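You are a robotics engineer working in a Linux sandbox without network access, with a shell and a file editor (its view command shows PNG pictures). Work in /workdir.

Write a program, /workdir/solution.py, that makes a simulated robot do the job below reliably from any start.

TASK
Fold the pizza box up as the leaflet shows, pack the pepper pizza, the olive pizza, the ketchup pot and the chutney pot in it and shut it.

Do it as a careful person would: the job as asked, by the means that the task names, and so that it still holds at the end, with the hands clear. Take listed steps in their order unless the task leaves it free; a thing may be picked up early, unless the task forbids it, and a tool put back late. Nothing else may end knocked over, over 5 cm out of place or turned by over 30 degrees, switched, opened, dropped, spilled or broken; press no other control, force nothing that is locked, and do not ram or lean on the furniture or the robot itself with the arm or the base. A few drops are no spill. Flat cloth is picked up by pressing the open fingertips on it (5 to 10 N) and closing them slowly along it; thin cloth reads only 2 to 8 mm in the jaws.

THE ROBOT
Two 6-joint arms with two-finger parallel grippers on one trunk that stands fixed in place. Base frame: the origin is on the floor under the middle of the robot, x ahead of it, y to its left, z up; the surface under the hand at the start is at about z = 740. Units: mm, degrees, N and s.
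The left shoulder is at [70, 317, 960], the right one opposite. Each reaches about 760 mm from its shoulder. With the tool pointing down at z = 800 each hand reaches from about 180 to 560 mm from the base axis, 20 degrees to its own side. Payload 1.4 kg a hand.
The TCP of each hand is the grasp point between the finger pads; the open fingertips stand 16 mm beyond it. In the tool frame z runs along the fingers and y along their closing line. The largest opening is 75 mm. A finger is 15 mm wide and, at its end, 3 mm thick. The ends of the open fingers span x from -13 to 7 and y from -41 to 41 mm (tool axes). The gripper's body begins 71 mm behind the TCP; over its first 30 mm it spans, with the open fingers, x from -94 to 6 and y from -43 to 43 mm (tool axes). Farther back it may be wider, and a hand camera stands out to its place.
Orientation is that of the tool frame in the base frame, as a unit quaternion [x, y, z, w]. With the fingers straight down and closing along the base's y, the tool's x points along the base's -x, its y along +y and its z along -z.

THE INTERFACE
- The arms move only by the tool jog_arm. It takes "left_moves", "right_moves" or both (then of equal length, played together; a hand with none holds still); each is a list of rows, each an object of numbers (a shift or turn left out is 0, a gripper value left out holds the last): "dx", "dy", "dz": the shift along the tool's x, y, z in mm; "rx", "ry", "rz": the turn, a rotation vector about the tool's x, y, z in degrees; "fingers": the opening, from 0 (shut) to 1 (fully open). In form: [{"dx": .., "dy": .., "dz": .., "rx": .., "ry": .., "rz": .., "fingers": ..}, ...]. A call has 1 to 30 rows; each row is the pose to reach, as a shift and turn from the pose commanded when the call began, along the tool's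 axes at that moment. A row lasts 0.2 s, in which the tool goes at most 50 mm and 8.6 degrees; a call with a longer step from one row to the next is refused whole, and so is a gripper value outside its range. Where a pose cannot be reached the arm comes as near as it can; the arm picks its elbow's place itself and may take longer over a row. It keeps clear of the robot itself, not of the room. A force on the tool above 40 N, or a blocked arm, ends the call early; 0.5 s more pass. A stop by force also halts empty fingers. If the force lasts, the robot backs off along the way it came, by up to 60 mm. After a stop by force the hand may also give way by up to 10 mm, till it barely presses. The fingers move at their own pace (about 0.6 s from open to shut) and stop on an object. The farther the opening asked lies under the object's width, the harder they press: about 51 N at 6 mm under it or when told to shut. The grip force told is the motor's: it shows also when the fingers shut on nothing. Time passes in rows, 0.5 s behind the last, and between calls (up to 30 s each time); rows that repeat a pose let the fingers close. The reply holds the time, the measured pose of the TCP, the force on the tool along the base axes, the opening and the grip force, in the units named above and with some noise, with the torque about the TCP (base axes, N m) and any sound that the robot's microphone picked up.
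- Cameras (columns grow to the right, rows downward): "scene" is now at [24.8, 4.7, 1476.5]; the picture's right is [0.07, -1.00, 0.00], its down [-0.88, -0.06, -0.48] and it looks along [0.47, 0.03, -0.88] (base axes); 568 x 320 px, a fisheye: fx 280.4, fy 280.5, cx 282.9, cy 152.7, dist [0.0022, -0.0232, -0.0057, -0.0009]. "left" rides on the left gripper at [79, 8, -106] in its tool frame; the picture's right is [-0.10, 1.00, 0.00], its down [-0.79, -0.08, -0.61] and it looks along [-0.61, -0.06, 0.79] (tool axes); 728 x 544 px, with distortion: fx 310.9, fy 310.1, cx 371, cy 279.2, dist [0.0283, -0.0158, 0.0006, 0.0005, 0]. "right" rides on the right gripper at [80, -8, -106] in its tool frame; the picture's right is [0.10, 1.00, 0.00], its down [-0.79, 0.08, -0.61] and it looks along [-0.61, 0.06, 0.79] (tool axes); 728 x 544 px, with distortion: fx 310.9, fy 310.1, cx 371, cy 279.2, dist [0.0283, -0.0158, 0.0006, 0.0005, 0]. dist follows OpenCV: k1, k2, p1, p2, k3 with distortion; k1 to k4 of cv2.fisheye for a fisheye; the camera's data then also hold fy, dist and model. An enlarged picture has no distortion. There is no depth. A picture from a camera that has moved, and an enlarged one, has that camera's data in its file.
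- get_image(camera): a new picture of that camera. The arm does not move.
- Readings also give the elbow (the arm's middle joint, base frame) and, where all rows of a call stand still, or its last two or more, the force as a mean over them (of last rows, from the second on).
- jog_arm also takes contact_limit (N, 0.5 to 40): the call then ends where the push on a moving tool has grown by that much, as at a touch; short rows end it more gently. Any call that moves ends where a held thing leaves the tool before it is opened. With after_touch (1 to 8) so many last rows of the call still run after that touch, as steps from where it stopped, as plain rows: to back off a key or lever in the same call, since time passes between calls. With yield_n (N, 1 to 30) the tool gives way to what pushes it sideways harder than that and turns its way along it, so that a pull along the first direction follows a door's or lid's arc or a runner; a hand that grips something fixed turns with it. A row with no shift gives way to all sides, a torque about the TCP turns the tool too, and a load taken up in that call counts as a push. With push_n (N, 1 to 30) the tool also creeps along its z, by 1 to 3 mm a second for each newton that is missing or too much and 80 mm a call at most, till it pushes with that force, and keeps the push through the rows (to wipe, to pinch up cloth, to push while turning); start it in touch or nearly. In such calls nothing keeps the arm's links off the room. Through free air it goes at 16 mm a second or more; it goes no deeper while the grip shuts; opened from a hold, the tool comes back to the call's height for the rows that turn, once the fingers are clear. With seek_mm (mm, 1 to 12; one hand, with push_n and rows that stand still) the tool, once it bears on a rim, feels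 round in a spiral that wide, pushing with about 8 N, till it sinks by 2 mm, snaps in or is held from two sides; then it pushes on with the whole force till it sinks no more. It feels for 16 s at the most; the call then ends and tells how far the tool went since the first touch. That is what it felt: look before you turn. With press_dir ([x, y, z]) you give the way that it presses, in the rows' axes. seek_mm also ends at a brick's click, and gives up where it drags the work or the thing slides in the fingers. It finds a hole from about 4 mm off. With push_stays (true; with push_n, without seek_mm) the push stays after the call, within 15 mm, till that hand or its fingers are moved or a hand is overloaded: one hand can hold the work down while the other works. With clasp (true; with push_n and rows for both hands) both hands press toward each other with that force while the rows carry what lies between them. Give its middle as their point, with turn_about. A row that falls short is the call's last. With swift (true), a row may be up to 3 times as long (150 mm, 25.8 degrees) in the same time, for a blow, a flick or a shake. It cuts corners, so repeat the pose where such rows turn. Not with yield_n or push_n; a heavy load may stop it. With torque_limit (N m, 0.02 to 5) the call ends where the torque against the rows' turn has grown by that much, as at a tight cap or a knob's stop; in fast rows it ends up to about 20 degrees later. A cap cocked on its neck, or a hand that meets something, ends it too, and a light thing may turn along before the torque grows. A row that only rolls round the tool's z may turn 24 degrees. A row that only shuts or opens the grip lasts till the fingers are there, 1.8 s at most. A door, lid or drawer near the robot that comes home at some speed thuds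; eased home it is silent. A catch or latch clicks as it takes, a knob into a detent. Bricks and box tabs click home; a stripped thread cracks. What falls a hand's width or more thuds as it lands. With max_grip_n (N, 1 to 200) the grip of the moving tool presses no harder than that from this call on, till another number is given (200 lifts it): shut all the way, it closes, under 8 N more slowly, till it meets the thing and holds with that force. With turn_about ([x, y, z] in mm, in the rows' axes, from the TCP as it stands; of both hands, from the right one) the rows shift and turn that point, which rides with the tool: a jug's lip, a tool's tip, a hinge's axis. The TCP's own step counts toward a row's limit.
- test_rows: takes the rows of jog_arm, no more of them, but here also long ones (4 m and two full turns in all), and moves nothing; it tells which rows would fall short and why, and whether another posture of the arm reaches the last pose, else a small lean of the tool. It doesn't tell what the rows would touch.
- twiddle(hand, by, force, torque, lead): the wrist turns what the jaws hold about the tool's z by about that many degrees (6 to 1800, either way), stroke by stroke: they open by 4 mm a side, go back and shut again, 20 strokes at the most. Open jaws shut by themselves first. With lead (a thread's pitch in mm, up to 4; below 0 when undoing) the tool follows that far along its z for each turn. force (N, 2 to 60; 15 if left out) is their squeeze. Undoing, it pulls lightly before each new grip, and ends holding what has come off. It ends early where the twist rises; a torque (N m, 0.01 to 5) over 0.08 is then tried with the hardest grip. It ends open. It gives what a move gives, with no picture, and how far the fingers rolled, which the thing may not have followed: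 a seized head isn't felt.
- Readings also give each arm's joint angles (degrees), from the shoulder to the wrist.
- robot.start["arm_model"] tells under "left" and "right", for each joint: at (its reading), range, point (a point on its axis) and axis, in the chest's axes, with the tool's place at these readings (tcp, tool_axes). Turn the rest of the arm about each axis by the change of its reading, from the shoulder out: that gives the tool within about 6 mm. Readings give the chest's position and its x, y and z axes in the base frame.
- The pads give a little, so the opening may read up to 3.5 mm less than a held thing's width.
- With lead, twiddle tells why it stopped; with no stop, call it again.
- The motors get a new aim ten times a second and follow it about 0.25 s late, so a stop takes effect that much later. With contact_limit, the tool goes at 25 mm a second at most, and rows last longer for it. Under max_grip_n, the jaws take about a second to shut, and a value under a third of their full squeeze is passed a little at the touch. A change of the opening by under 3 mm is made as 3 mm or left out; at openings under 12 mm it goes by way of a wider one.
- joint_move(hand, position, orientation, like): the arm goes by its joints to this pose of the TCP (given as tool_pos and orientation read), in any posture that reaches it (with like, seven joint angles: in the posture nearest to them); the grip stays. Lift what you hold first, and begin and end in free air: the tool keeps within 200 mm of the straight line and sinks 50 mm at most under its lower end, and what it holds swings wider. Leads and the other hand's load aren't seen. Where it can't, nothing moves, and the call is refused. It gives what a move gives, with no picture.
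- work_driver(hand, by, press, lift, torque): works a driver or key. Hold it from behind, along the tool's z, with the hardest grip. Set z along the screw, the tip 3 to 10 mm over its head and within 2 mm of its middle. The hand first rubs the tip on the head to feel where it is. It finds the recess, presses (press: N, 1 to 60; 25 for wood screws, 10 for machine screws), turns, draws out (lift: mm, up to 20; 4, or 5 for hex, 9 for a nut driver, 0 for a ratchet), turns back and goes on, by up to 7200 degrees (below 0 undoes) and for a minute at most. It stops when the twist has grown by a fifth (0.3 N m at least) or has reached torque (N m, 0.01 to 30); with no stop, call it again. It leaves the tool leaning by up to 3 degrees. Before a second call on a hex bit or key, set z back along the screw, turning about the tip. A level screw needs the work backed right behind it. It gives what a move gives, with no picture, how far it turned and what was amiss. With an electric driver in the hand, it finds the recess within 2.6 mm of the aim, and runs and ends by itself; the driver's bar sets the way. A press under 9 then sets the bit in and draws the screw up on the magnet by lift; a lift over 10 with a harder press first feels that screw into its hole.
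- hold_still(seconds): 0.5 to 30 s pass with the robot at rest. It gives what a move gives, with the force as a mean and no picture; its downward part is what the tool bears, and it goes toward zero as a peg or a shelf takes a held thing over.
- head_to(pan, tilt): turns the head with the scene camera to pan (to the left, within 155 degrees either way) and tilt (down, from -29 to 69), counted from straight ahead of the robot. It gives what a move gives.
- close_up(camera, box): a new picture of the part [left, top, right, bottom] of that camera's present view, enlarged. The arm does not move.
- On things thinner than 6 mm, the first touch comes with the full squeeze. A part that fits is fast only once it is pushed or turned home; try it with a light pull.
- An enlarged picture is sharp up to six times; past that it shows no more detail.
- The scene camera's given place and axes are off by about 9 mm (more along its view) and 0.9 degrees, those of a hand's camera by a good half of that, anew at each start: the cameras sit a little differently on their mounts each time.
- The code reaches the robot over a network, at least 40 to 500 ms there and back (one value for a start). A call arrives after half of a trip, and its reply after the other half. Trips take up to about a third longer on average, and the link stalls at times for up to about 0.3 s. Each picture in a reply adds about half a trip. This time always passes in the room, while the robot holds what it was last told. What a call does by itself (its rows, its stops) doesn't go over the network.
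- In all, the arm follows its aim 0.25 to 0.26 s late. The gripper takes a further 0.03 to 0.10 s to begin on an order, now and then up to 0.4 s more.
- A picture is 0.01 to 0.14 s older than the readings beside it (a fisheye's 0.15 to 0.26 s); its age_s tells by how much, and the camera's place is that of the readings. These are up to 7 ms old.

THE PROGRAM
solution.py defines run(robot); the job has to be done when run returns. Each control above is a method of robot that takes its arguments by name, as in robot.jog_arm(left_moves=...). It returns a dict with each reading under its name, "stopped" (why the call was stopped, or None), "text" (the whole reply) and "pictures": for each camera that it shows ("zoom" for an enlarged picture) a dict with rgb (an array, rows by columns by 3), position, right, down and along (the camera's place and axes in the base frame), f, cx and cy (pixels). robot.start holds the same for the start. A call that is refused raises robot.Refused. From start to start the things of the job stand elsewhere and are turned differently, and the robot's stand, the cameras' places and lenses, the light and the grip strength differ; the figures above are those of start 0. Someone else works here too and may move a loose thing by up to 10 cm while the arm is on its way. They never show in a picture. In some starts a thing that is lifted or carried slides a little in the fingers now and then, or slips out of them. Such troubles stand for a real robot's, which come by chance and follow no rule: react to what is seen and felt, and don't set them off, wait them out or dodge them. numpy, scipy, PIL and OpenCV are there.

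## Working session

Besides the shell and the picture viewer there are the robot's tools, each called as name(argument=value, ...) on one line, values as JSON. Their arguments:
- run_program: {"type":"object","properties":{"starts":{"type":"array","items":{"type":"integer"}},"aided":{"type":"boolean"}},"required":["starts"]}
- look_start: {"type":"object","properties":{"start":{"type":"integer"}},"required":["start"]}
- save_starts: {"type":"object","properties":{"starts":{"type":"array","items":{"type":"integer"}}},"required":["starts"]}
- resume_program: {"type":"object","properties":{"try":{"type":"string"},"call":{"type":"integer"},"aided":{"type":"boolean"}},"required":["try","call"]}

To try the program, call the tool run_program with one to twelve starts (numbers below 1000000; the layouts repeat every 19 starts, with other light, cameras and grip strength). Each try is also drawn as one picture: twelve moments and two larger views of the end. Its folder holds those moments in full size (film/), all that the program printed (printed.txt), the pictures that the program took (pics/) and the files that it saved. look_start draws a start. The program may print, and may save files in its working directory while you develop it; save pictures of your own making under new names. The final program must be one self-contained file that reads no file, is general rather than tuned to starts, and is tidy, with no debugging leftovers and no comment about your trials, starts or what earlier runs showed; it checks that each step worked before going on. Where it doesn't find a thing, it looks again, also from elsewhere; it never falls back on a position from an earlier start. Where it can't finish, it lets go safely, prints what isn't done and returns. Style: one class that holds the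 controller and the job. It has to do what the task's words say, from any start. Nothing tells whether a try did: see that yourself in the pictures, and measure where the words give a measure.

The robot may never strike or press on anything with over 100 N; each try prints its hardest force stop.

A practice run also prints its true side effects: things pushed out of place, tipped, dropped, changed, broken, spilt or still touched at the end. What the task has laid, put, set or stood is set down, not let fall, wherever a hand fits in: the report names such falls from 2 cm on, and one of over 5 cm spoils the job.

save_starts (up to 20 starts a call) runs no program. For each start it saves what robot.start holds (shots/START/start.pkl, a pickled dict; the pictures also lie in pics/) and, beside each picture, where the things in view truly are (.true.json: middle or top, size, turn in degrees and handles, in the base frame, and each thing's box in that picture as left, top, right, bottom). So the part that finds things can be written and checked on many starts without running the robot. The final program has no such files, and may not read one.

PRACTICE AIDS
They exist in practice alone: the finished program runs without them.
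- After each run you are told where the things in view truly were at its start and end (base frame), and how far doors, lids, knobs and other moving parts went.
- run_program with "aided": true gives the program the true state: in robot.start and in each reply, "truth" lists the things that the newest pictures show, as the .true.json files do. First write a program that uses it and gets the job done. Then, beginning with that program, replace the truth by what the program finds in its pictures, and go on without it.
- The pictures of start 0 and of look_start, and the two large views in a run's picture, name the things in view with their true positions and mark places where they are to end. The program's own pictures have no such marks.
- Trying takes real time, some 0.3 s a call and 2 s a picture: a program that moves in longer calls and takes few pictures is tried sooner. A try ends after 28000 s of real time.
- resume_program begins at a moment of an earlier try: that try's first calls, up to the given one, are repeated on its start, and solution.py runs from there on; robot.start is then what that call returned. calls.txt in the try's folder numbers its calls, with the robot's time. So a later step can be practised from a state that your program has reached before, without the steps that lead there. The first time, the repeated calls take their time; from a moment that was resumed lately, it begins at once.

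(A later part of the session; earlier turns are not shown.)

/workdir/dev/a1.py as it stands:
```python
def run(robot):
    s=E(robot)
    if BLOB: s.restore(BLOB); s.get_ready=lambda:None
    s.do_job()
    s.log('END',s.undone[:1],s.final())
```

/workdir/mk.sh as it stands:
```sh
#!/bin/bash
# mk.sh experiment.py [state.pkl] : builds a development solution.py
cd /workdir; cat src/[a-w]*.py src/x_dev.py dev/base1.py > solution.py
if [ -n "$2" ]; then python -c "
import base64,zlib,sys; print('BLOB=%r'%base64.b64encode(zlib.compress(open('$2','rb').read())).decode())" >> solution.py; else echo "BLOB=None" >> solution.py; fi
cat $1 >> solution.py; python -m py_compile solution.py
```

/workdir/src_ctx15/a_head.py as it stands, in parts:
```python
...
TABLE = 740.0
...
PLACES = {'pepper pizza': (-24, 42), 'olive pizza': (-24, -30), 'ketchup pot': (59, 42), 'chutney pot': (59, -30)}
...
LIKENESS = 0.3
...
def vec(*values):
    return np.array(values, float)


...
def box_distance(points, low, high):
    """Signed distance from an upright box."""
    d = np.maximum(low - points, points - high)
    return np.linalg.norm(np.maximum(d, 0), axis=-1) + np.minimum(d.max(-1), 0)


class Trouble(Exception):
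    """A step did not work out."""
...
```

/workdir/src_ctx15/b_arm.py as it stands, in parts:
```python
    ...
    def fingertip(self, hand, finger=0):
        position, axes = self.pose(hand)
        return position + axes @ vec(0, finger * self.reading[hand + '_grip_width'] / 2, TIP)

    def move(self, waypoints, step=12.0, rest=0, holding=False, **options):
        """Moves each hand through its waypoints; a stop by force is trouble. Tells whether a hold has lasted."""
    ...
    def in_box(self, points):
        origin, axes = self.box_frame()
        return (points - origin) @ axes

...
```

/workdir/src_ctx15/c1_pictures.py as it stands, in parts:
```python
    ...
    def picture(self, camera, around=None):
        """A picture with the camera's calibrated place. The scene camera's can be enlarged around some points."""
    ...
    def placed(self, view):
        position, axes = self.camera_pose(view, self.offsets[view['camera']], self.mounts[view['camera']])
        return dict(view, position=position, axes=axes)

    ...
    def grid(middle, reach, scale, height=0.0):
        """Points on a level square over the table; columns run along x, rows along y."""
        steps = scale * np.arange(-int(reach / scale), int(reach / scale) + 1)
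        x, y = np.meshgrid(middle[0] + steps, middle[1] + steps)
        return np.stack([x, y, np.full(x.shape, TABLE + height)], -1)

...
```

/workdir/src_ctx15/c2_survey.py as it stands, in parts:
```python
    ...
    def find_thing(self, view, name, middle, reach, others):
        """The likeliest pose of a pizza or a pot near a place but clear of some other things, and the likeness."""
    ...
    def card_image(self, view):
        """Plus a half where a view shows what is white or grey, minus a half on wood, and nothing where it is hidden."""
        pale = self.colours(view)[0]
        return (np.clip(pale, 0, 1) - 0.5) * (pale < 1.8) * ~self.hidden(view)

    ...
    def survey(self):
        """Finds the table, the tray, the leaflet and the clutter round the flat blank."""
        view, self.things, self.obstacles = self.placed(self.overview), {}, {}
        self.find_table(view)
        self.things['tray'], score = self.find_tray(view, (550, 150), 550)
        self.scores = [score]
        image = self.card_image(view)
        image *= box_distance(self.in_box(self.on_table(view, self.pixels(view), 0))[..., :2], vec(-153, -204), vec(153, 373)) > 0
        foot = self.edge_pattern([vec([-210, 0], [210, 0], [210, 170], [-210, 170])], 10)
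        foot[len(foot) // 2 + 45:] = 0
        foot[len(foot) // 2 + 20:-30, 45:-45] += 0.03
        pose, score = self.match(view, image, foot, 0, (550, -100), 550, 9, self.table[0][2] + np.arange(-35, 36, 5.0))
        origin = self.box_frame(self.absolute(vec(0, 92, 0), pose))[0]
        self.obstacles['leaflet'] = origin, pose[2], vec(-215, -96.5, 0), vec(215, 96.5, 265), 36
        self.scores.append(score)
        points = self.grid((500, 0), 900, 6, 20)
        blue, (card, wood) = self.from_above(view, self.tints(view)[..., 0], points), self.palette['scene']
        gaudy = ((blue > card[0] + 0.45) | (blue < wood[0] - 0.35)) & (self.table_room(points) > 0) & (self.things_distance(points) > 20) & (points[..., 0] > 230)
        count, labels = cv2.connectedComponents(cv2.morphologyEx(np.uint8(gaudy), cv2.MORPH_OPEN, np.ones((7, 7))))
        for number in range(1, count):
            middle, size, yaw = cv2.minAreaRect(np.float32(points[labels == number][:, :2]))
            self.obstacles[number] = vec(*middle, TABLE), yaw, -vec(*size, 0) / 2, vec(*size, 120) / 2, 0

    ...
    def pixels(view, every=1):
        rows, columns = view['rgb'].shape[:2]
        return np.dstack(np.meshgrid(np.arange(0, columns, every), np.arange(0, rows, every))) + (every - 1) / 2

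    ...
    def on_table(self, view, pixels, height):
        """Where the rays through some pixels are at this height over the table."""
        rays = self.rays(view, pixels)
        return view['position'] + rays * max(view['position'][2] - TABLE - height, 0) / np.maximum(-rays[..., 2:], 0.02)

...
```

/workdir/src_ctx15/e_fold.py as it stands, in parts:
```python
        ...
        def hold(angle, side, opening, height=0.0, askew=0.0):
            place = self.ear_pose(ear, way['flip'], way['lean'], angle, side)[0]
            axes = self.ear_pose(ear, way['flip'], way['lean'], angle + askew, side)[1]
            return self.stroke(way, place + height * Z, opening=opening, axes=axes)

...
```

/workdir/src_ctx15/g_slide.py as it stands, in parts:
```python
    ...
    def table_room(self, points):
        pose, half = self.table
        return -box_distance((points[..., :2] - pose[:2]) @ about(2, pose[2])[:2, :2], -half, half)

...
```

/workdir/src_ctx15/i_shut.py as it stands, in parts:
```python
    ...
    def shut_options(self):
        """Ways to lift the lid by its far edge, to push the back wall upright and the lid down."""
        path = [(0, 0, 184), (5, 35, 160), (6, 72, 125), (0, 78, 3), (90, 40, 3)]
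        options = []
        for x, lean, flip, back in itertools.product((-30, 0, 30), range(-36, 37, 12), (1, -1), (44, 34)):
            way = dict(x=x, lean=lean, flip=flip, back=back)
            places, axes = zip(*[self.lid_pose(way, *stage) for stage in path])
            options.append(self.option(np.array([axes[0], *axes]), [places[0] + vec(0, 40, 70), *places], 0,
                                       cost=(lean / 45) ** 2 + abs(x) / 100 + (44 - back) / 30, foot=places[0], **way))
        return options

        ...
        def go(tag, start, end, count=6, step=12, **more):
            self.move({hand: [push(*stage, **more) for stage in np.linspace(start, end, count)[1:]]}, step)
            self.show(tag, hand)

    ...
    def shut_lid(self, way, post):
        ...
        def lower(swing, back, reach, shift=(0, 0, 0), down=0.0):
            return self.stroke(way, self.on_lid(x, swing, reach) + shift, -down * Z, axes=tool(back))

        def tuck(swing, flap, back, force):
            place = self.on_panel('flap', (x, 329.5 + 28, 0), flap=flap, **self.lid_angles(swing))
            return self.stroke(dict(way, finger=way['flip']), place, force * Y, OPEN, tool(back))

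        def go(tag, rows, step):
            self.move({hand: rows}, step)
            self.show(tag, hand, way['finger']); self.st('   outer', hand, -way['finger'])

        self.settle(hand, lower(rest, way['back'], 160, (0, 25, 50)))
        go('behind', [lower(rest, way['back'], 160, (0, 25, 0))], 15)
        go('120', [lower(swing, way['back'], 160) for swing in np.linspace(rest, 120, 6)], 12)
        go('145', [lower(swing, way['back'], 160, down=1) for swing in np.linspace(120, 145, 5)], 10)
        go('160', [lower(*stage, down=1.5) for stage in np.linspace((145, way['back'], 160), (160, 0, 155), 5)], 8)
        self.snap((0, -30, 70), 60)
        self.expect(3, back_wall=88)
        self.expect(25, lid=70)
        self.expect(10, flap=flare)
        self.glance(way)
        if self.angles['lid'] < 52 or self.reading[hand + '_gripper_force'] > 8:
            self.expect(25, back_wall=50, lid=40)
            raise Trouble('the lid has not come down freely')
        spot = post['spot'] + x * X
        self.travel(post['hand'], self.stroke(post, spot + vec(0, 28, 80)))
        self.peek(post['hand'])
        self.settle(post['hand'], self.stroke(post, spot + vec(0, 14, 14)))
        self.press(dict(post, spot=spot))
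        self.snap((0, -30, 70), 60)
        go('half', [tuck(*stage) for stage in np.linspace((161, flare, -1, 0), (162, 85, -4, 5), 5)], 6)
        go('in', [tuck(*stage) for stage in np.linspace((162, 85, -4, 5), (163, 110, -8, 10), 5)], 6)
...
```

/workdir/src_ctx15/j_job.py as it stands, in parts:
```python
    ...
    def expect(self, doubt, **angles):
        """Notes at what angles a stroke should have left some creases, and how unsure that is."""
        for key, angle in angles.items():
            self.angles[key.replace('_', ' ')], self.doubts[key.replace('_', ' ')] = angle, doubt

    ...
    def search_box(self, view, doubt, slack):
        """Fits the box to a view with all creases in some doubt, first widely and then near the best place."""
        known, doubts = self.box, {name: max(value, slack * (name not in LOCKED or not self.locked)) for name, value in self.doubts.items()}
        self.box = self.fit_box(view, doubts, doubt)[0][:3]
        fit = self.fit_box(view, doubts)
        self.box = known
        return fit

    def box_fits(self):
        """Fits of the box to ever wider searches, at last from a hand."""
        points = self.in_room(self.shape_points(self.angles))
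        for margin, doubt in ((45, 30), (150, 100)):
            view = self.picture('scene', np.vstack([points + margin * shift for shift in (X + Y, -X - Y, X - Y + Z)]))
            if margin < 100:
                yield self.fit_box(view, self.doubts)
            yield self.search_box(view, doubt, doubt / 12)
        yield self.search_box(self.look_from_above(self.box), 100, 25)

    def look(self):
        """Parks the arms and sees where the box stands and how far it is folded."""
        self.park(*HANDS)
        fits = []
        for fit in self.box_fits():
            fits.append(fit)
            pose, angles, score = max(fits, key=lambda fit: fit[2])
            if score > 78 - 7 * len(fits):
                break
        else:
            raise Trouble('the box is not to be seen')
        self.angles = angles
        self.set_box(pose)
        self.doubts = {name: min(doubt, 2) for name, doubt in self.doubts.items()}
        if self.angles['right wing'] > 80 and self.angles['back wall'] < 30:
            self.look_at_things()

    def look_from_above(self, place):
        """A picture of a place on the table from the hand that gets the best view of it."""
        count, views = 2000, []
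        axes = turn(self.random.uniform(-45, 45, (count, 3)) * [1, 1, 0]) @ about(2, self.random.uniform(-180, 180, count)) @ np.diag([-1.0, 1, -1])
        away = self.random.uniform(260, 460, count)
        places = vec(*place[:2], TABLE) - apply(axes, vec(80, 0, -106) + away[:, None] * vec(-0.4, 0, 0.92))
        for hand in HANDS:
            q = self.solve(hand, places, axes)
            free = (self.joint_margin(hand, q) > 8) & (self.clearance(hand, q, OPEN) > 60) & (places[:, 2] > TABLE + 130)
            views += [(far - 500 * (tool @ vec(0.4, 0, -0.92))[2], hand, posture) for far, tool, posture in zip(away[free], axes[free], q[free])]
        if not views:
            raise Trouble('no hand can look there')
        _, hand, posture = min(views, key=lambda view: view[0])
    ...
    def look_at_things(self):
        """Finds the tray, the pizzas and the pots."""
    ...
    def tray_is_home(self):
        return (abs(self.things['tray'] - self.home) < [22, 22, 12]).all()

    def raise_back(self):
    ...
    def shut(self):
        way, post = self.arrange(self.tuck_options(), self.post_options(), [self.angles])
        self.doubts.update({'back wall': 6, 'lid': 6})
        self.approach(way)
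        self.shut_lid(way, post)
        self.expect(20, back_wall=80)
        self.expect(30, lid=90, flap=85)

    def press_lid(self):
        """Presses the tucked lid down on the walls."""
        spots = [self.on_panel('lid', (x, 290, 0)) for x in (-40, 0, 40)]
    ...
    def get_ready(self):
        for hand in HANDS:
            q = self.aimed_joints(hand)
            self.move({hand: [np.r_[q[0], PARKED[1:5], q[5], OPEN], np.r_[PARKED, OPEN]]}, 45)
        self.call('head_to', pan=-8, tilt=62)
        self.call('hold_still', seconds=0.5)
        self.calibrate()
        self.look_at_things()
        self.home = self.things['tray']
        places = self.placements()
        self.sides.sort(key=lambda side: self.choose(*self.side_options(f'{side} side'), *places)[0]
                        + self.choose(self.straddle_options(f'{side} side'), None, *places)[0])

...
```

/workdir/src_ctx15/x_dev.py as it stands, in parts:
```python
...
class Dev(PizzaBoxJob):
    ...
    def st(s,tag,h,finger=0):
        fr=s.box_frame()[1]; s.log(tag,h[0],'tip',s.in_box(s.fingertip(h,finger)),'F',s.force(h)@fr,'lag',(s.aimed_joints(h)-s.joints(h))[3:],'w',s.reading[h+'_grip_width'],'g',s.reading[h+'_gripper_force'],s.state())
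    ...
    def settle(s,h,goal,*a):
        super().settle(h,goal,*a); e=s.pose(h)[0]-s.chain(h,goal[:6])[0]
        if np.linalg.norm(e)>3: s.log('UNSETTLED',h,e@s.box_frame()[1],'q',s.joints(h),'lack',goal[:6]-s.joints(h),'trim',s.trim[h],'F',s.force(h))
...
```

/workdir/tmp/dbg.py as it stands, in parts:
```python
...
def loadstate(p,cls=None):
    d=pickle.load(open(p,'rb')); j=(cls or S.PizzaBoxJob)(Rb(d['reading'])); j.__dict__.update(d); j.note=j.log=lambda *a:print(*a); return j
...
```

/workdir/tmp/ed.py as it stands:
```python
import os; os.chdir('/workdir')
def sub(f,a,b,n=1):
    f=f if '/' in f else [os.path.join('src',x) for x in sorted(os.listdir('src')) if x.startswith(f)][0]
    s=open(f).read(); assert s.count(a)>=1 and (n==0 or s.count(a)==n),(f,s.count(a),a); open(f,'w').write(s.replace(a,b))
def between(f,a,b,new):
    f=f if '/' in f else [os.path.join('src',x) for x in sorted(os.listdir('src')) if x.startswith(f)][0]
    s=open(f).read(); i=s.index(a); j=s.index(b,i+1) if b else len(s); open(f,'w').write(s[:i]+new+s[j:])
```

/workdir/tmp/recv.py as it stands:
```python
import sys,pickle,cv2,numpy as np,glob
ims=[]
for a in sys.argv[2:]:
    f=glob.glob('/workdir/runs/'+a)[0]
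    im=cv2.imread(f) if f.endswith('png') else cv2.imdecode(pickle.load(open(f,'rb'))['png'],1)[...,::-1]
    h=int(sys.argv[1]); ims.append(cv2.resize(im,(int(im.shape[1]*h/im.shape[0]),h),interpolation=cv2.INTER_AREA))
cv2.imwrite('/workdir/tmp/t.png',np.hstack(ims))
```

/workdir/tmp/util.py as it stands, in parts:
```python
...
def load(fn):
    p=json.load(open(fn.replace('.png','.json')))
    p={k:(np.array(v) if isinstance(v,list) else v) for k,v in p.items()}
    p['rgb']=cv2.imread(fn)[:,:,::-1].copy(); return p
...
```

View /workdir/tmp/t.png

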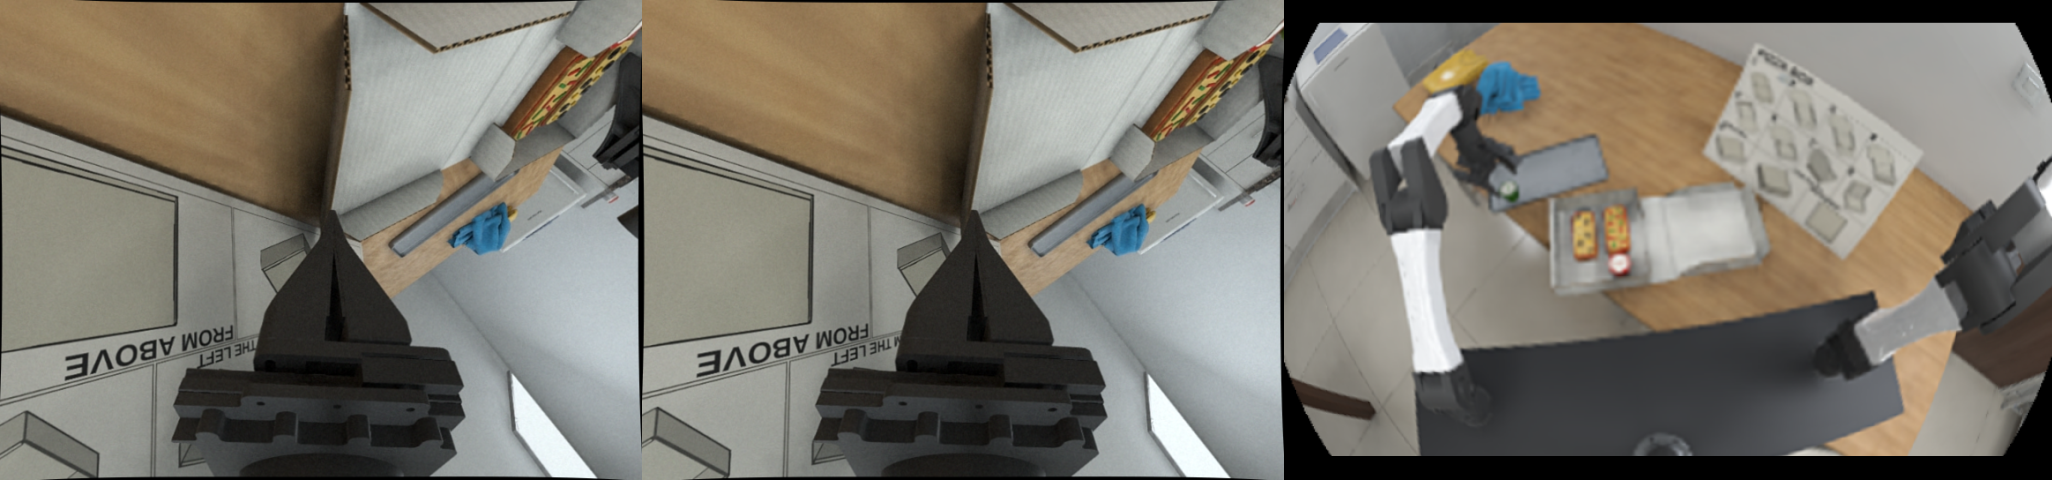

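```bash
cd /workdir/tmp; cat > p16a.py <<'E'
from ed import *
sub('c2','''        image = self.card_image(view)
        image *= box_distance(self.in_box(self.on_table(view, self.pixels(view), 0))[..., :2], vec(-153, -204), vec(153, 373)) > 0
''','''        image, points = self.card_image(view), self.on_table(view, self.pixels(view), 0)
        image *= (box_distance(self.in_box(points)[..., :2], vec(-153, -204), vec(153, 373)) > 0) & (self.table_room(points) > 20)
''')
sub('c2','vec(-215, -96.5, 0), vec(215, 96.5, 265), 36','vec(-225, -96.5, 0), vec(225, 96.5, 265), 36')
sub('i_','''np.array([axes[0], *axes]), [places[0] + vec(0, 40, 70), *places], 0,''','''np.array([axes[0], axes[0], *axes]), [places[0] + vec(0, 40, 70), places[0] + vec(0, 40, 8), *places], 0,''')
E
python p16a.py; cd ..; ./mk.sh dev/a1.py; cd tmp; cat > lf2.py <<'E'
from dbg import *
import glob,re
ims=[]
for d in sorted(glob.glob('/workdir/runs/079_start*')+glob.glob('/workdir/runs/08[02]_start*'),key=lambda d:int(d.split('start')[1])%19):
    f=sorted(glob.glob(d+'/state_*find_the_blank.pkl'))
    if not f: continue
    j=loadstate(f[0]); n=int(d.split('start')[1]); o,yaw=j.obstacles['leaflet'][:2]; t=j.things['tray']
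    j.survey(); o2,y2=j.obstacles['leaflet'][:2]
    print(n%19,n,(o2-o)[:2].round(),y2-yaw,np.round(j.scores,2),end=' | ')
    if n in(19,38) and '080' not in d:
        v=j.placed(j.overview); ims.append(np.vstack([v['rgb'][...,::-1],np.uint8(np.dstack([j.card_image(v)*255+127]*3))]))
cv2.imwrite('t.png',np.hstack(ims))
E
python lf2.py
```

```text
0 19 [0. 0.] 0.0 [0.25 0.31] | 0 19 [0. 0.] 0.0 [0.26 0.31] | 0 38 [-399.  434.] -2.25 [0.23 0.27] | 1 20 [0. 0.] 0.0 [0.26 0.28] | 1 20 [0. 0.] 0.0 [0.26 0.28] | 2 21 [0. 0.] 0.0 [0.26 0.28] | 2 40 [0. 0.] 0.0 [0.26 0.29] | 2 21 [0. 0.] 0.0 [0.27 0.28] | 3 22 [0. 0.] 0.0 [0.19 0.3 ] | 3 41 [0. 0.] 0.0 [0.21 0.3 ] | 4 23 [0. 0.] 0.25 [0.21 0.3 ] | 4 42 [-0. -0.] -0.25 [0.22 0.3 ] | 5 24 [0. 0.] 0.0 [0.2  0.31] | 6 25 [0. 0.] 0.0 [0.27 0.3 ] | 6 44 [0. 0.] 0.0 [0.26 0.3 ] | 7 26 [0. 0.] 0.0 [0.25 0.28] | 7 45 [0. 0.] 0.0 [0.27 0.28] | 8 27 [0. 0.] 0.0 [0.19 0.3 ] | 9 28 [0. 0.] 0.0 [0.18 0.29] | 10 29 [0. 0.] 0.0 [0.28 0.28] | 10 48 [0. 0.] 0.0 [0.28 0.29] | 11 30 [0. 0.] 0.0 [0.22 0.32] | 11 30 [0. 0.] 0.0 [0.22 0.31] | 12 50 [0. 0.] 0.0 [0.2  0.29] | 12 31 [0. 0.] 0.0 [0.17 0.36] | 14 52 [0. 0.] 0.0 [0.27 0.28] | 14 33 [0. 0.] 0.0 [0.26 0.27] | 15 34 [0. 0.] 0.0 [0.17 0.28] | 15 53 [0. 0.] 0.0 [0.16 0.3 ] | 17 36 [-0.  1.] 0.5 [0.25 0.26] | 17 55 [0. 0.] 0.0 [0.24 0.27] | 17 36 [0. 0.] 0.0 [0.25 0.26] | 18 37 [0. 0.] 0.0 [0.23 0.29] | 
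```

View /workdir/tmp/t.png

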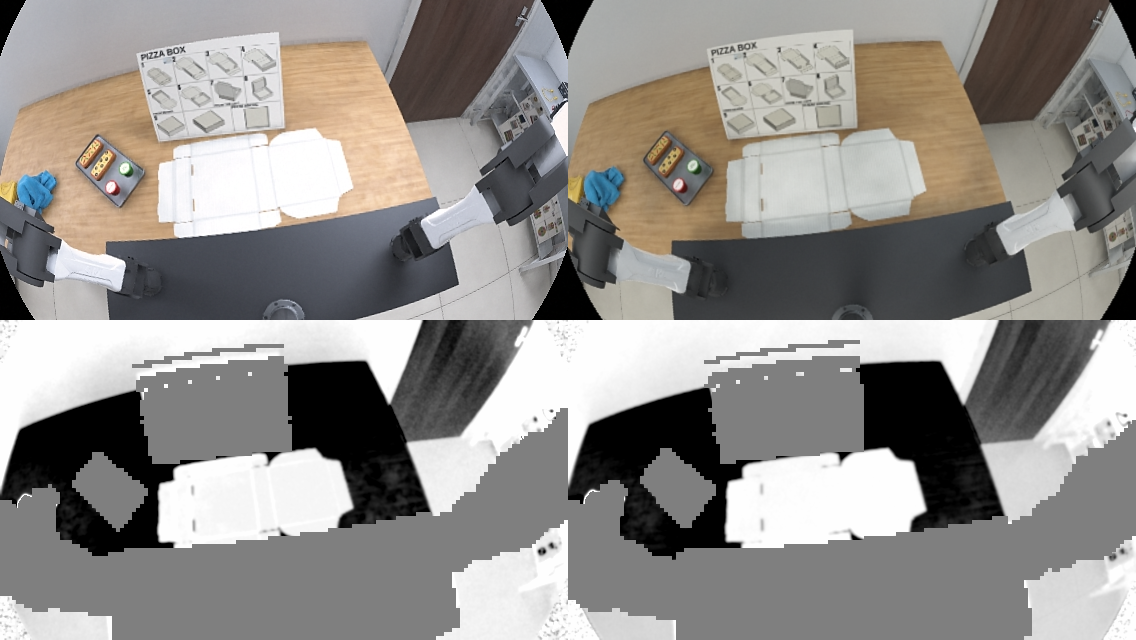

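```bash
cd /workdir; cat src/h_pack.py; tmp/g 082_start38 880 1000 'tray|STOP|TROUBLE|UNSETT|drawn|slid|packing|grip' | grep -v LOOKED | head -40
```

```text
    # ---------------------------------------------------------------- packing

    @staticmethod
    def relative(pose, frame):
        """A pose on the table (x, y, turn), seen from another."""
        return np.r_[(pose[:2] - frame[:2]) @ about(2, frame[2])[:2, :2], pose[2] - frame[2]]

    @staticmethod
    def absolute(pose, frame):
        return np.r_[frame[:2] + about(2, frame[2])[:2, :2] @ pose[:2], frame[2] + pose[2]]

    def loose_things(self):
        """The things that aren't in the box."""
        return [name for name, pose in self.things.items() if name == 'tray' or abs(self.relative(pose, self.box)[:2]).max() > 90]

    def grasp_options(self, name, step=30):
        """Ways to hold a pizza or a pot, in its own frame."""
        middle, depth, opening, step = (18, 7, 70, 180) if name.endswith('pizza') else (29, 12, 66, step)
        options = []
        for roll, lean in itertools.product(range(0, 360, step), LEANS):
            axes = about(2, roll) @ self.tool_axes(Y, 0, lean)
            place = middle * Z + axes @ vec(2, 0, depth)
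            options.append(self.option(axes, [place + 70 * Z, place], opening, cost=(lean / 35) ** 2, spot=place, lean=lean))
        return options

    def rim_options(self):
        """Ways to hold the tray by its rim, in its own frame."""
        spots = [(sign * 73, y, -sign * X) for sign in (1, -1) for y in (-115, -37, 61)]
        spots += [(x, sign * 148, -sign * Y) for sign in (1, -1) for x in (-45, 0, 45)]
        things = {name: self.relative(pose, self.things['tray']) for name, pose in self.things.items()}
        balls, options = self.hand_balls(26), []
        for (x, y, inward), back, lean, flip in itertools.product(spots, (0, 18), (-32, -16, 0, 16, 32), (1, -1)):
            place, axes = vec(x, y, 6 + abs(lean) / 12), self.tool_axes(inward, back, lean, flip)
            middles = place + (balls[:, :3] - TIP * Z) @ axes.T + TABLE * Z
            room = (self.things_distance(middles, ['tray'], things) - balls[:, 3]).min()
            if room > 0:
                cost = (lean / 60) ** 2 + back / 40 + self.tightness(room, 0, 10) / 3
                options.append(self.option(axes, [place + 55 * Z, place], 26, cost=cost, spot=place))
        return options

    def tray_outline(self, trays):
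        x, y = np.meshgrid(np.linspace(-75, 75, 5), np.linspace(-150, 150, 9))
        origin, frame = self.box_frame(trays)
        return origin[..., None, :] + np.c_[x.ravel(), y.ravel(), np.full(x.size, 2)] @ np.swapaxes(frame, -1, -2)

    def tray_moves(self):
        """Places that the tray can be drawn to: their fares, and for the best holds their costs and the arm's balls on the way."""
        tray = self.things['tray']
        moves = np.array(list(itertools.product(np.arange(-300, 31, 30.0), np.arange(-270, 271, 30.0), (-50, -25, 0, 25, 50))))
        moves = moves[np.argsort(np.linalg.norm(moves, axis=1))]
        for share in (1, 0.6, 0.3):
            outline = self.tray_outline(tray + share * moves)
            room = np.minimum(self.room_distance(outline + 30 * Z), self.table_room(outline) + 55).min(-1)
            moves = moves[room >= min(room[0] - 2 + 10 * share, 12)]
        costs, balls = [], []
        for hand in HANDS:
            cost, q = self.rate(hand, self.rim_options(), tray + moves, ())
            cost = np.where(abs(q[:, :, 1, 5] - q[0, :, 1, 5]) < 90, np.maximum(cost, cost[0]), np.inf)
            best = np.argsort(cost)[:, :5]
            costs.append(np.take_along_axis(cost, best, 1))
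            balls.append(self.arm_balls(hand, np.linspace(q[0, best, 1], q[np.arange(len(q))[:, None], best, 1], 3, axis=2), 26))
        costs = np.concatenate(costs, 1) + 2.5 + np.linalg.norm(moves * [1, 1, 2.4], axis=1)[:, None] / 120
        costs[0] = 0
        keep = costs.min(1) < np.inf
        return tray + moves[keep], costs[keep], np.concatenate([middles for middles, _ in balls], 1)[keep], balls[0][1]

    def plan_packing(self, names):
        """Where the box and the tray have to stand for a hand to reach both. The first of the things counts most."""
        trays, rim_costs, rim_balls, radii = self.tray_moves()
        boxes, fares = self.placements()
        totals = rim_costs.min(1)[:, None] + fares
        for name in names:
            options, pose = self.grasp_options(name, 60), self.relative(self.things[name], trays[0])
            picks = [self.absolute(pose, tray if (abs(pose[:2]) < [75, 150]).all() else trays[0]) for tray in trays]
            puts = [self.absolute(vec(*PLACES[name], 0), box) for box in boxes]
            cost = np.inf if name == names[0] else 4
            snug = self.snugness(options, self.absolute(vec(*PLACES[name], 0), self.box)[None], [name], -10)
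            for hand in HANDS:
                pick, put = (self.rate(hand, options, np.array(poses), ())[0] for poses in (picks, puts))
                put += snug
                pick, put = (part.reshape(len(part), -1, len(LEANS)).min(1) for part in (pick, put))
                cost = np.minimum(cost, (pick[:, None] + put).min(-1))
            totals = totals + cost
        best = (totals[0].min(), boxes[totals[0].argmin()], trays[0])
        for m in np.argsort(totals[1:].min(1)) + 1:
            chosen = np.nonzero(totals[m] < best[0])[0]
            if len(chosen) == 0:
                break
            origin, frame = self.box_frame(boxes[chosen])
            tray_room, hand_room = (box_distance((points.reshape(-1, 3) - origin[:, None]) @ frame, *OPEN_BOX).reshape(-1, *points.shape[:-1])
                                    for points in (self.tray_outline(np.linspace(trays[0], trays[m], 4)[1:]), rim_balls[m]))
            total = totals[m, chosen] + self.tightness(tray_room.min((1, 2)), 8, 28)
            total += (rim_costs[m] - rim_costs[m].min() + self.tightness((hand_room - radii).min((2, 3)), 3, 15)).min(1)
            best = min(best, (total.min(), boxes[chosen[total.argmin()]], trays[m]), key=lambda plan: plan[0])
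        return best

    def draw_tray(self, goal):
        """Slides the tray by its rim."""
        start, options, plans = self.things['tray'], self.rim_options(), []
        for hand in HANDS:
            cost, q = self.rate(hand, options, np.linspace(start, goal, 3), ())
            cost = cost + self.snugness(options, np.linspace(start, goal, 3), self.things)
            cost = np.where(np.ptp(q[:, :, 1, 5], axis=0) < 90, cost.max(0), np.inf)
            plans.append((cost.min(), dict(options[cost.argmin()], hand=hand)))
        cost, way = min(plans, key=lambda plan: plan[0])
        if not np.isfinite(cost):
            raise Trouble('no hand can move the tray')
        self.note('tray', cost, way)
        hand, place = way['hand'], way['spot']

        def hold(tray, opening, height=0.0):
            return self.stroke(dict(way, frame=tray), place + height * Z, opening=opening)

        self.park(OTHER[hand])
        self.travel(hand, hold(start, 26, 55), rest=2)
        start = self.sight(hand, 'tray')
        self.settle(hand, hold(start, 26, 18))
        self.settle(hand, hold(start, 26), 6)
        self.move({hand: [hold(start, 0)]}, rest=6, max_grip_n=40)
        self.st('rim', hand)
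        held = self.reading[hand + '_grip_width'] > 0.8
        if held:
            self.move({hand: [hold(tray, 0, 1) for tray in np.linspace(start, goal, 16)]}, 8, rest=2)
            for name, pose in self.things.items():
                if (abs(self.relative(pose, start)[:2]) < [75, 150]).all():
                    self.things[name] = self.absolute(self.relative(pose, start), goal)
            self.things['tray'] = goal
        end = goal if held else start
        self.move({hand: [hold(end, 18, 1)] * 3 + [hold(end, 18, 55)]}, 15)

    def sight(self, hand, name):
        """The pose of the tray, a pizza or a pot as the hand over it sees it."""
        view, known = self.picture(hand), self.things[name]
        others = {other: self.things[other] for other in PLACES if other != name}
        pose, score = self.find_tray(view, known, 50) if name == 'tray' else self.find_thing(view, name, known, 60, others)
        if score < (0.1 if name == 'tray' else LIKENESS) or abs(pose - known)[:2].max() > 25:
            raise Trouble(f'the {name} is not where it was')
        return np.r_[pose[:2], known[2] + (not name.endswith('pot')) * ((pose[2] - known[2] + 90) % 180 - 90)]

    def snugness(self, options, poses, skip, wider=0):
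        """The cost of how near the hand comes to the card and to other things, for each option at each of these poses."""
        balls = self.hand_balls(options[0]['opening'] + wider)
        middles = np.array([o['tcp'][:, None] + balls[:, :3] @ o['axes'].transpose(0, 2, 1) for o in options])
        middles = np.array([origin + middles @ frame.T for origin, frame in zip(*self.box_frame(poses))])
        distance = np.minimum(self.things_distance(middles, skip), self.card_distance(self.in_box(middles), self.angles, ['base']))
        return self.tightness((distance - balls[:, 3]).min((-1, -2)), -1, 8) / 2

    def plan_carry(self, name):
        """The grasp for a thing, and its pose in the box."""
        options = self.grasp_options(name)
        turns = (0, 180) if name.endswith('pizza') else range(0, 360, 30)
        poses = np.array([self.things[name]] + [self.absolute(vec(*PLACES[name], angle), self.box) for angle in turns])
        plans = []
        for hand in HANDS:
            cost, q = self.rate(hand, options, poses, ())
            cost[0] += self.snugness(options, poses[:1], [name, 'tray'])[0]
            cost[1:] += self.snugness(options, poses[1:], [name], -10)
            total = cost[0] + cost[1:] + abs(q[1:, :, 0, 5] - q[0, :, 0, 5]) / 300
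            slot, best = np.unravel_index(total.argmin(), total.shape)
            plans.append((total[slot, best], dict(options[best], hand=hand), poses[1 + slot]))
        return min(plans, key=lambda plan: plan[0])

    def carry(self, name, way, goal):
        """Puts a thing into the box. Tells whether the hand kept it all the way."""
        hand, place, start = way['hand'], way['spot'], self.things[name]
        width = SIZES[name.split()[-1]][1]

        def hold(pose, opening, height=0.0):
            return self.stroke(dict(way, frame=pose), place + height * Z, opening=opening)

        def holding():
            return width - 15 < self.reading[hand + '_grip_width'] < width + 8

        self.park(OTHER[hand])
        self.travel(hand, hold(start, way['opening'], 70), rest=2)
        start = self.sight(hand, name)
        self.settle(hand, hold(start, way['opening'], 30))
        self.settle(hand, hold(start, way['opening']), 8)
        self.move({hand: [hold(start, 0)]}, rest=12, max_grip_n=3 if name.endswith('pizza') else 6)
        self.st('grasp', hand)
        if not holding():
            self.move({hand: [hold(start, way['opening'])] * 3 + [hold(start, way['opening'], 70)]})
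            return False
        ends = hold(start, 0, 68), hold(goal, 0, 68)
        between = np.linspace(*ends, 12)
        position, axes, _ = self.chain(hand, between[:, :6])
        level = axes[0] @ np.eye(3)
        rows = []
        for tcp, tool in zip(np.linspace(position[0], position[-1], 12), axes):
            swing = np.degrees(np.arctan2(np.cross(level[:, 1], tool[:, 1])[2], level[:, 1] @ tool[:, 1]))
            rows.append(np.r_[self.solve(hand, tcp, about(2, swing) @ level), 0])
        kept = self.move({hand: rows}, 16, holding=True) and holding()
        if kept:
            self.peek(hand)
            self.settle(hand, hold(goal, 0, 40))
            kept = self.move({hand: [hold(goal, 0, -1)]}, 5, rest=2, holding=True) and holding()
        self.st('set', hand)
        here = np.r_[self.aimed_joints(hand), width + 10]
        self.move({hand: [here] * 4})
        self.anchor(hand)
        position, axes = self.pose(hand)
        self.move({hand: [np.r_[self.solve(hand, position + height * Z, axes), width + 10] for height in (15, 40, 70)]}, 15)
        if kept:
            self.things[name] = goal
        return kept
893 tray seen scene 0.37 [2.1 -3.1]
917 tray seen scene 0.37 [2.1 -5.1]
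939 tray seen scene 0.37 [2.1 -5.1]
960 tray seen scene 0.37 [2.1 -5.1]
961 tray put the tray back 0.0 l{'spot': [73.0, -37.0, 6.0]} box [344.6 -45.6 190.4]
964 tray seen left 0.23 [7 9.6]
978 tray seen scene 0.37 [2.1 -3.1]
979 tray put the tray back 0.0 l{'spot': [73.0, -37.0, 6.0]} box [344.5 -45.6 190.4]
982 tray seen left 0.23 [7 9.1]
990 STOPPED  1 (left hand): the force on the tool passed its limit a [([1.0, 1.3, 4.7], ([-158.5, -619.1, 9.4]))]
990 TROUBLE Trouble('the arm was stopped:  1 (left hand): the force on the tool passed its limit at 40 N (the readings are from after the stop)')
997 tray seen scene 0.37 [1.1 -4.1]
998 tray put the tray back 0.0 l{'spot': [73.0, 61.0, 6.0]} box [344.5 -45.6 190.4]
```

```bash
cd /workdir; tmp/g 082_start38 700 1100 ' rim |tray put|tray pack|packing|tray seen left' | cut -c1-150 | head -30; cd tmp; python - <<'E'
from dbg import *
import glob
for f in sorted(glob.glob('/workdir/runs/082_start38/state_*'),key=lambda f:int(f.split('state_')[1].split('_')[0]))[-14:]:
    s=pickle.load(open(f,'rb')); print(f[32:60],s['things']['tray'].round(),s['home'].round(), [s['T']['serving tray'][k] for k in('centre','yaw','tilt')])
E
ls ../runs/082_start38/rec_09[6-9]* ../runs/082_start38/rec_100*; python recv.py 440 '082_start38/rec_0964*' '082_start38/rec_1001*' '082_start38/rec_0978*'
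```

```text
851 packing pack the pepper pizza inf 3.47 [344.7 -45.7 190.4] [402 506 142.2] box [344.7 -45.7 190.4]
851 tray pack the pepper pizza 0.0 l{'spot': [-45.0, 148.0, 6.0]} box [344.7 -45.7 190.4]
854 tray seen left 0.15 [1.7 3.1]
862 rim l [-111.8 -434.3 5.2] F [-4.7 0.2 2.8] w 2.5 g 50.9 box[346 -52 -170]
961 tray put the tray back 0.0 l{'spot': [73.0, -37.0, 6.0]} box [344.6 -45.6 190.4]
964 tray seen left 0.23 [7 9.6]
972 rim l [-152.8 -621 7.5] F [-4.9 -2.9 16.2] w 2.8 g 39.8 box[346 -52 -170]
979 tray put the tray back 0.0 l{'spot': [73.0, -37.0, 6.0]} box [344.5 -45.6 190.4]
982 tray seen left 0.23 [7 9.1]
998 tray put the tray back 0.0 l{'spot': [73.0, 61.0, 6.0]} box [344.5 -45.6 190.4]
1001 tray seen left 0.32 [2.3 3.2]
1010 rim l [-76.2 -550.8 6.5] F [2.3 -0.3 14.6] w 2.5 g 44.9 box[346 -52 -170]
1017 tray put the tray back 0.0 l{'spot': [73.0, -37.0, 6.0]} box [344.5 -45.6 190.4]
1020 tray seen left 0.23 [7.1 9.2]
1031 rim l [-163.6 -620.6 7.6] F [5.9 3.3 15 ] w 2.5 g 41.1 box[346 -52 -170]
1038 tray put the tray back 0.0 l{'spot': [73.0, -37.0, 6.0]} box [344.5 -45.6 190.4]
1041 tray seen left 0.22 [6 7.9]
1051 rim l [-165.2 -616.4 7.5] F [-1.3 -1.5 16.2] w 2.5 g 51.3 box[346 -52 -170]
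1058 tray put the tray back 0.0 l{'spot': [73.0, -37.0, 6.0]} box [344.5 -45.6 190.4]
1061 tray seen left 0.22 [7 7.9]
1071 rim l [-168.9 -617.8 7.7] F [-5.9 -3.7 14.8] w 2.8 g 38.3 box[346 -52 -170]
1078 tray put the tray back 0.0 l{'spot': [73.0, -37.0, 6.0]} box [344.5 -45.6 190.4]
1081 tray seen left 0.23 [7.1 7.6]
688_fold_the_left_wing.pkl [432. 536. 142.] [432. 536. 142.] [[441.0, 533.0, 747.0], -38.0, 0]
730_fold_the_left_wing.pkl [432. 536. 142.] [432. 536. 142.] [[441.0, 533.0, 747.0], -38.0, 0]
851_fold_the_right_wing.pkl [432. 536. 142.] [432. 536. 142.] [[441.0, 533.0, 747.0], -38.0, 0]
894_pack_the_pepper_pizza.pk [410. 504. 140.] [432. 536. 142.] [[418.0, 499.0, 747.0], -40.0, 0]
918_pack_the_olive_pizza.pkl [410. 502. 140.] [432. 536. 142.] [[418.0, 499.0, 747.0], -40.0, 0]
940_pack_the_ketchup_pot.pkl [410. 502. 141.] [432. 536. 142.] [[418.0, 499.0, 747.0], -40.0, 0]
961_pack_the_chutney_pot.pkl [410. 502. 141.] [432. 536. 142.] [[418.0, 499.0, 747.0], -40.0, 0]
979_put_the_tray_back.pkl [414. 504. 140.] [432. 536. 142.] [[422.0, 499.0, 747.0], -41.0, 0]
998_put_the_tray_back.pkl [414. 502. 140.] [432. 536. 142.] [[423.0, 498.0, 747.0], -41.0, 0]
1017_put_the_tray_back.pkl [422. 506. 141.] [432. 536. 142.] [[430.0, 502.0, 747.0], -39.0, 0]
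1038_put_the_tray_back.pkl [424. 504. 141.] [432. 536. 142.] [[433.0, 500.0, 747.0], -40.0, 0]
1058_put_the_tray_back.pkl [428. 504. 141.] [432. 536. 142.] [[436.0, 500.0, 747.0], -40.0, 0]
1078_put_the_tray_back.pkl [428. 508. 141.] [432. 536. 142.] [[436.0, 503.0, 747.0], -40.0, 0]
1097_put_the_tray_back.pkl [428. 504. 141.] [432. 536. 142.] [[438.0, 500.0, 747.0], -40.0, 0]
../runs/082_start38/rec_0961_108.pkl
../runs/082_start38/rec_0961_109.pkl
../runs/082_start38/rec_0977_110.pkl
../runs/082_start38/rec_0979_111.pkl
../runs/082_start38/rec_0979_112.pkl
../runs/082_start38/rec_0996_113.pkl
../runs/082_start38/rec_0998_114.pkl
../runs/082_start38/rec_0998_115.pklls: cannot access '../runs/082_start38/rec_100*': No such file or directory
Traceback (most recent call last):
  File "/workdir/tmp/recv.py", line 4, in <module>
    f=glob.glob('/workdir/runs/'+a)[0]
      ~~~~~~~~~~~~~~~~~~~~~~~~~~~~~^^^
IndexError: list index out of range
```

View /workdir/tmp/t.png

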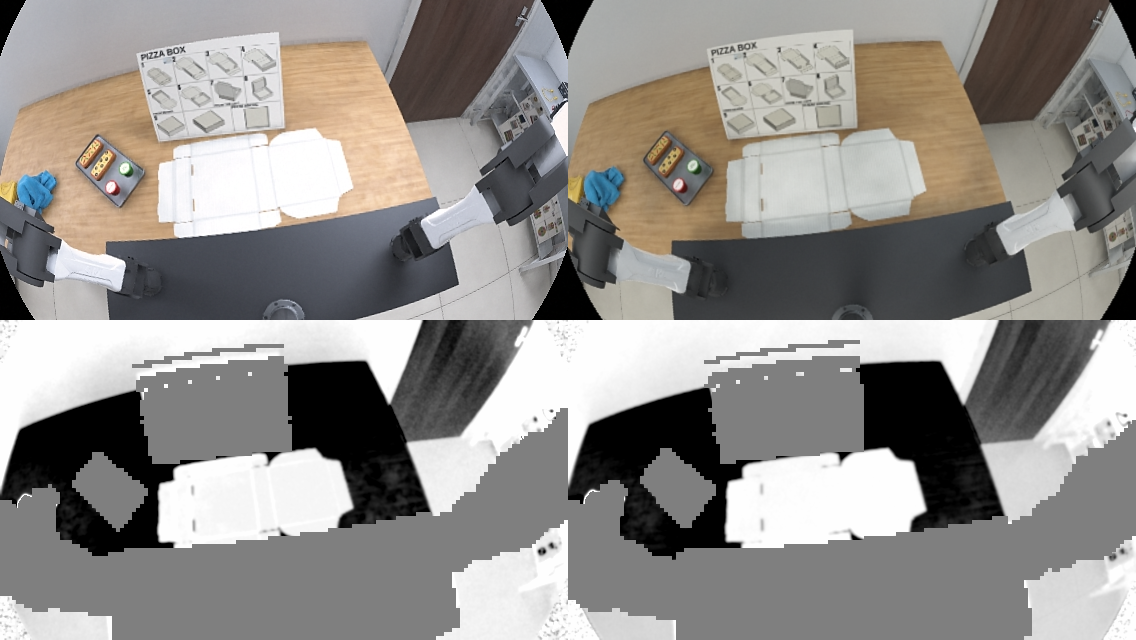

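```bash
cd /workdir/tmp; cat > p16b.py <<'E'
from ed import *
sub('h_','''        self.settle(hand, hold(start, 26), 6)
        self.move({hand: [hold(start, 0)]}, rest=6, max_grip_n=40)
        self.st('rim', hand)
        held = self.reading[hand + '_grip_width'] > 0.8
        if held:
            self.move({hand: [hold(tray, 0, 1) for tray in np.linspace(start, goal, 16)]}, 8, rest=2)
''','''        self.move({hand: [hold(start, 26, -1)]}, 5, rest=2)
        lift = max(self.fingertip(hand)[2] - TABLE - place[2], 0)
        self.move({hand: [hold(start, 0, lift)]}, rest=6, max_grip_n=40)
        self.st(f'rim {lift:.1f}', hand)
        held = self.reading[hand + '_grip_width'] > 0.8
        if held:
            self.home = start if self.home is None else self.home
            self.move({hand: [hold(tray, 0, lift + 2.5) for tray in np.linspace(start, goal, 16)]}, 8, rest=2)
            self.st('drawn', hand)
''')
sub('h_','[hold(end, 18, 1)] * 3','[hold(end, 18, lift + 1)] * 3')
sub('j_','''        return (abs(self.things['tray'] - self.home) < [22, 22, 12]).all()
''','''        if self.home is None:
            return True
        off = self.things['tray'] - self.home
        return np.linalg.norm(off[:2]) < min(20 + 6 * self.tries['put the tray back'], 42) and abs(off[2]) < 14
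''')
sub('j_','''        self.home = self.things['tray']
''','')
sub('j_','''            yield self.search_box(view, doubt, doubt / 12)
''','''            yield self.search_box(view, doubt, doubt / 12)
        yield self.search_box(view, 30, 22)
''')
sub('j_','''            if score > 78 - 7 * len(fits):
                break
        else:
            raise Trouble('the box is not to be seen')
''','''            if score > 77 - len(fits):
                break
        if score < 50:
            raise Trouble('the box is not to be seen')
''')
sub('j_','''            self.look_at_things()

    def look_from_above''','''            self.look_at_things()
        if self.angles['back wall'] + self.angles['lid'] > 160 and self.contents_show():
            self.expect_open()
            raise Trouble('the lid is still open')

    def contents_show(self):
        view = self.picture('scene', self.grid(self.box, 150, 150, 20).reshape(-1, 3))
        return sum(self.find_thing(view, name, self.box, 90, {})[1] > 1.5 * LIKENESS for name in PLACES) > 1

    def expect_open(self):
        """Notes that the lid has sprung back."""
        self.expect(16, back_wall=58, lid=48, flap=60)

    def look_from_above''')
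sub('j_','''        self.shut_lid(way, post)
''','''        try:
            self.shut_lid(way, post)
        except Trouble:
            self.expect_open()
            raise
''')
sub('i_','''            self.expect(25, back_wall=50, lid=40)
''','')
sub('i_','''        self.settle(hand, lower(rest, way['back'], 160, (0, 25, 50)))
        go('behind', [lower(rest, way['back'], 160, (0, 25, 0))], 15)
        go('120', [lower(swing, way['back'], 160) for swing in np.linspace(rest, 120, 6)], 12)
''','''        reach = 160 - min(way['back'], 0) / 3
        self.settle(hand, lower(rest, way['back'], reach, (0, 22, 50)))
        go('behind', [lower(rest, way['back'], reach, (0, 22, 0))], 15)
        go('120', [lower(*stage) for stage in np.linspace((rest, way['back'], reach), (120, way['back'], 162), 6)], 12)
''')
E
python p16b.py; cd ..; ./mk.sh dev/a1.py; cd tmp; cat > sh.py <<'E'
from dbg import *
import glob,time
def load(run,f):
    j=loadstate(sorted(glob.glob(f'/workdir/runs/{run}/state_*'),key=lambda f:int(f.split('state_')[1].split('_')[0]))[-1]); r=pickle.load(open(f,'rb'))
    j.__dict__.update(r['state']); v=dict(r['view'],rgb=cv2.imdecode(r['png'],1)); return j,r,v
for d in sorted(glob.glob('/workdir/runs/082_start*')+glob.glob('/workdir/runs/079_start*')+glob.glob('/workdir/runs/080_start*')):
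    run=d.split('/')[-1]; f=sorted(glob.glob(d+'/rec_*'))[-1]; j,r,v=load(run,f)
    if r['tang'].get('back wall',0)<30: continue
    print(run,round(r['tang']['back wall']+r['tang']['lid']),v['camera'],[round(float(j.find_thing(v,n,r['tbox'],90,{})[1]),2) for n in PLACES],end=' | ')
print()
j,r,v=load('082_start48',glob.glob('/workdir/runs/082_start48/rec_0987*')[0])
for k in range(3):
  t=time.time(); p,a,s=j.search_box(v,30,22); print(p-np.r_[r['tbox'],0],a['back wall'],a['lid'],s,time.time()-t)
j.expect_open()
for doubt,slack in((30,2.5),(100,8),(30,22)):
  p,a,s=j.search_box(v,doubt,slack); print(p-np.r_[r['tbox'],0],a['back wall'],a['lid'],s)
E
python sh.py
```

```text
079_start23 129 scene [0.77, 0.83, 0.86, 0.89] | 079_start27 116 scene [0.24, -0.15, 0.13, 0.36] | 080_start20 182 scene [0.14, -0.04, 0.14, 0.23] | 080_start31 182 scene [0.1, -0.09, 0.12, 0.31] | 082_start40 182 scene [0.18, -0.07, 0.14, 0.23] | 082_start41 181 scene [0.11, -0.06, 0.14, 0.23] | 082_start42 182 scene [0.13, -0.1, 0.14, 0.22] | 082_start44 182 scene [0.16, -0.03, 0.14, 0.22] | 082_start45 182 scene [0.16, -0.04, 0.14, 0.23] | 082_start48 109 scene [0.6, 0.41, 0.76, 0.84] | 082_start50 182 scene [0.14, -0.06, 0.14, 0.23] | 082_start52 181 scene [0.15, -0.05, 0.13, 0.24] | 082_start53 181 scene [0.15, -0.04, 0.15, 0.23] | 082_start55 180 scene [0.15, -0.11, 0.14, 0.24] | 
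[  6.26 -37.   360.27  -0.03] 96.96643670421447 83.56918001161202 69.06576395786527 2.002962589263916
[ -1.    -1.07 360.39  -0.03] 49.82487557984118 50.26632119900585 84.10731734513301 1.91585373878479
[ -0.28  -4.34 360.    -0.03] 56.64298700967047 43.40798060662165 79.50427437223489 1.9847228527069092
[ -1.05  -1.4  360.31  -0.02] 51.24360102393262 48.75079740461702 84.48802792772398
[ -0.99  -1.49 360.34  -0.03] 50.96980848725555 49.090927446675074 84.28591448887397
[ -0.84  -1.99 360.24  -0.03] 51.55613796227123 48.56244587256266 84.03722986294457
```

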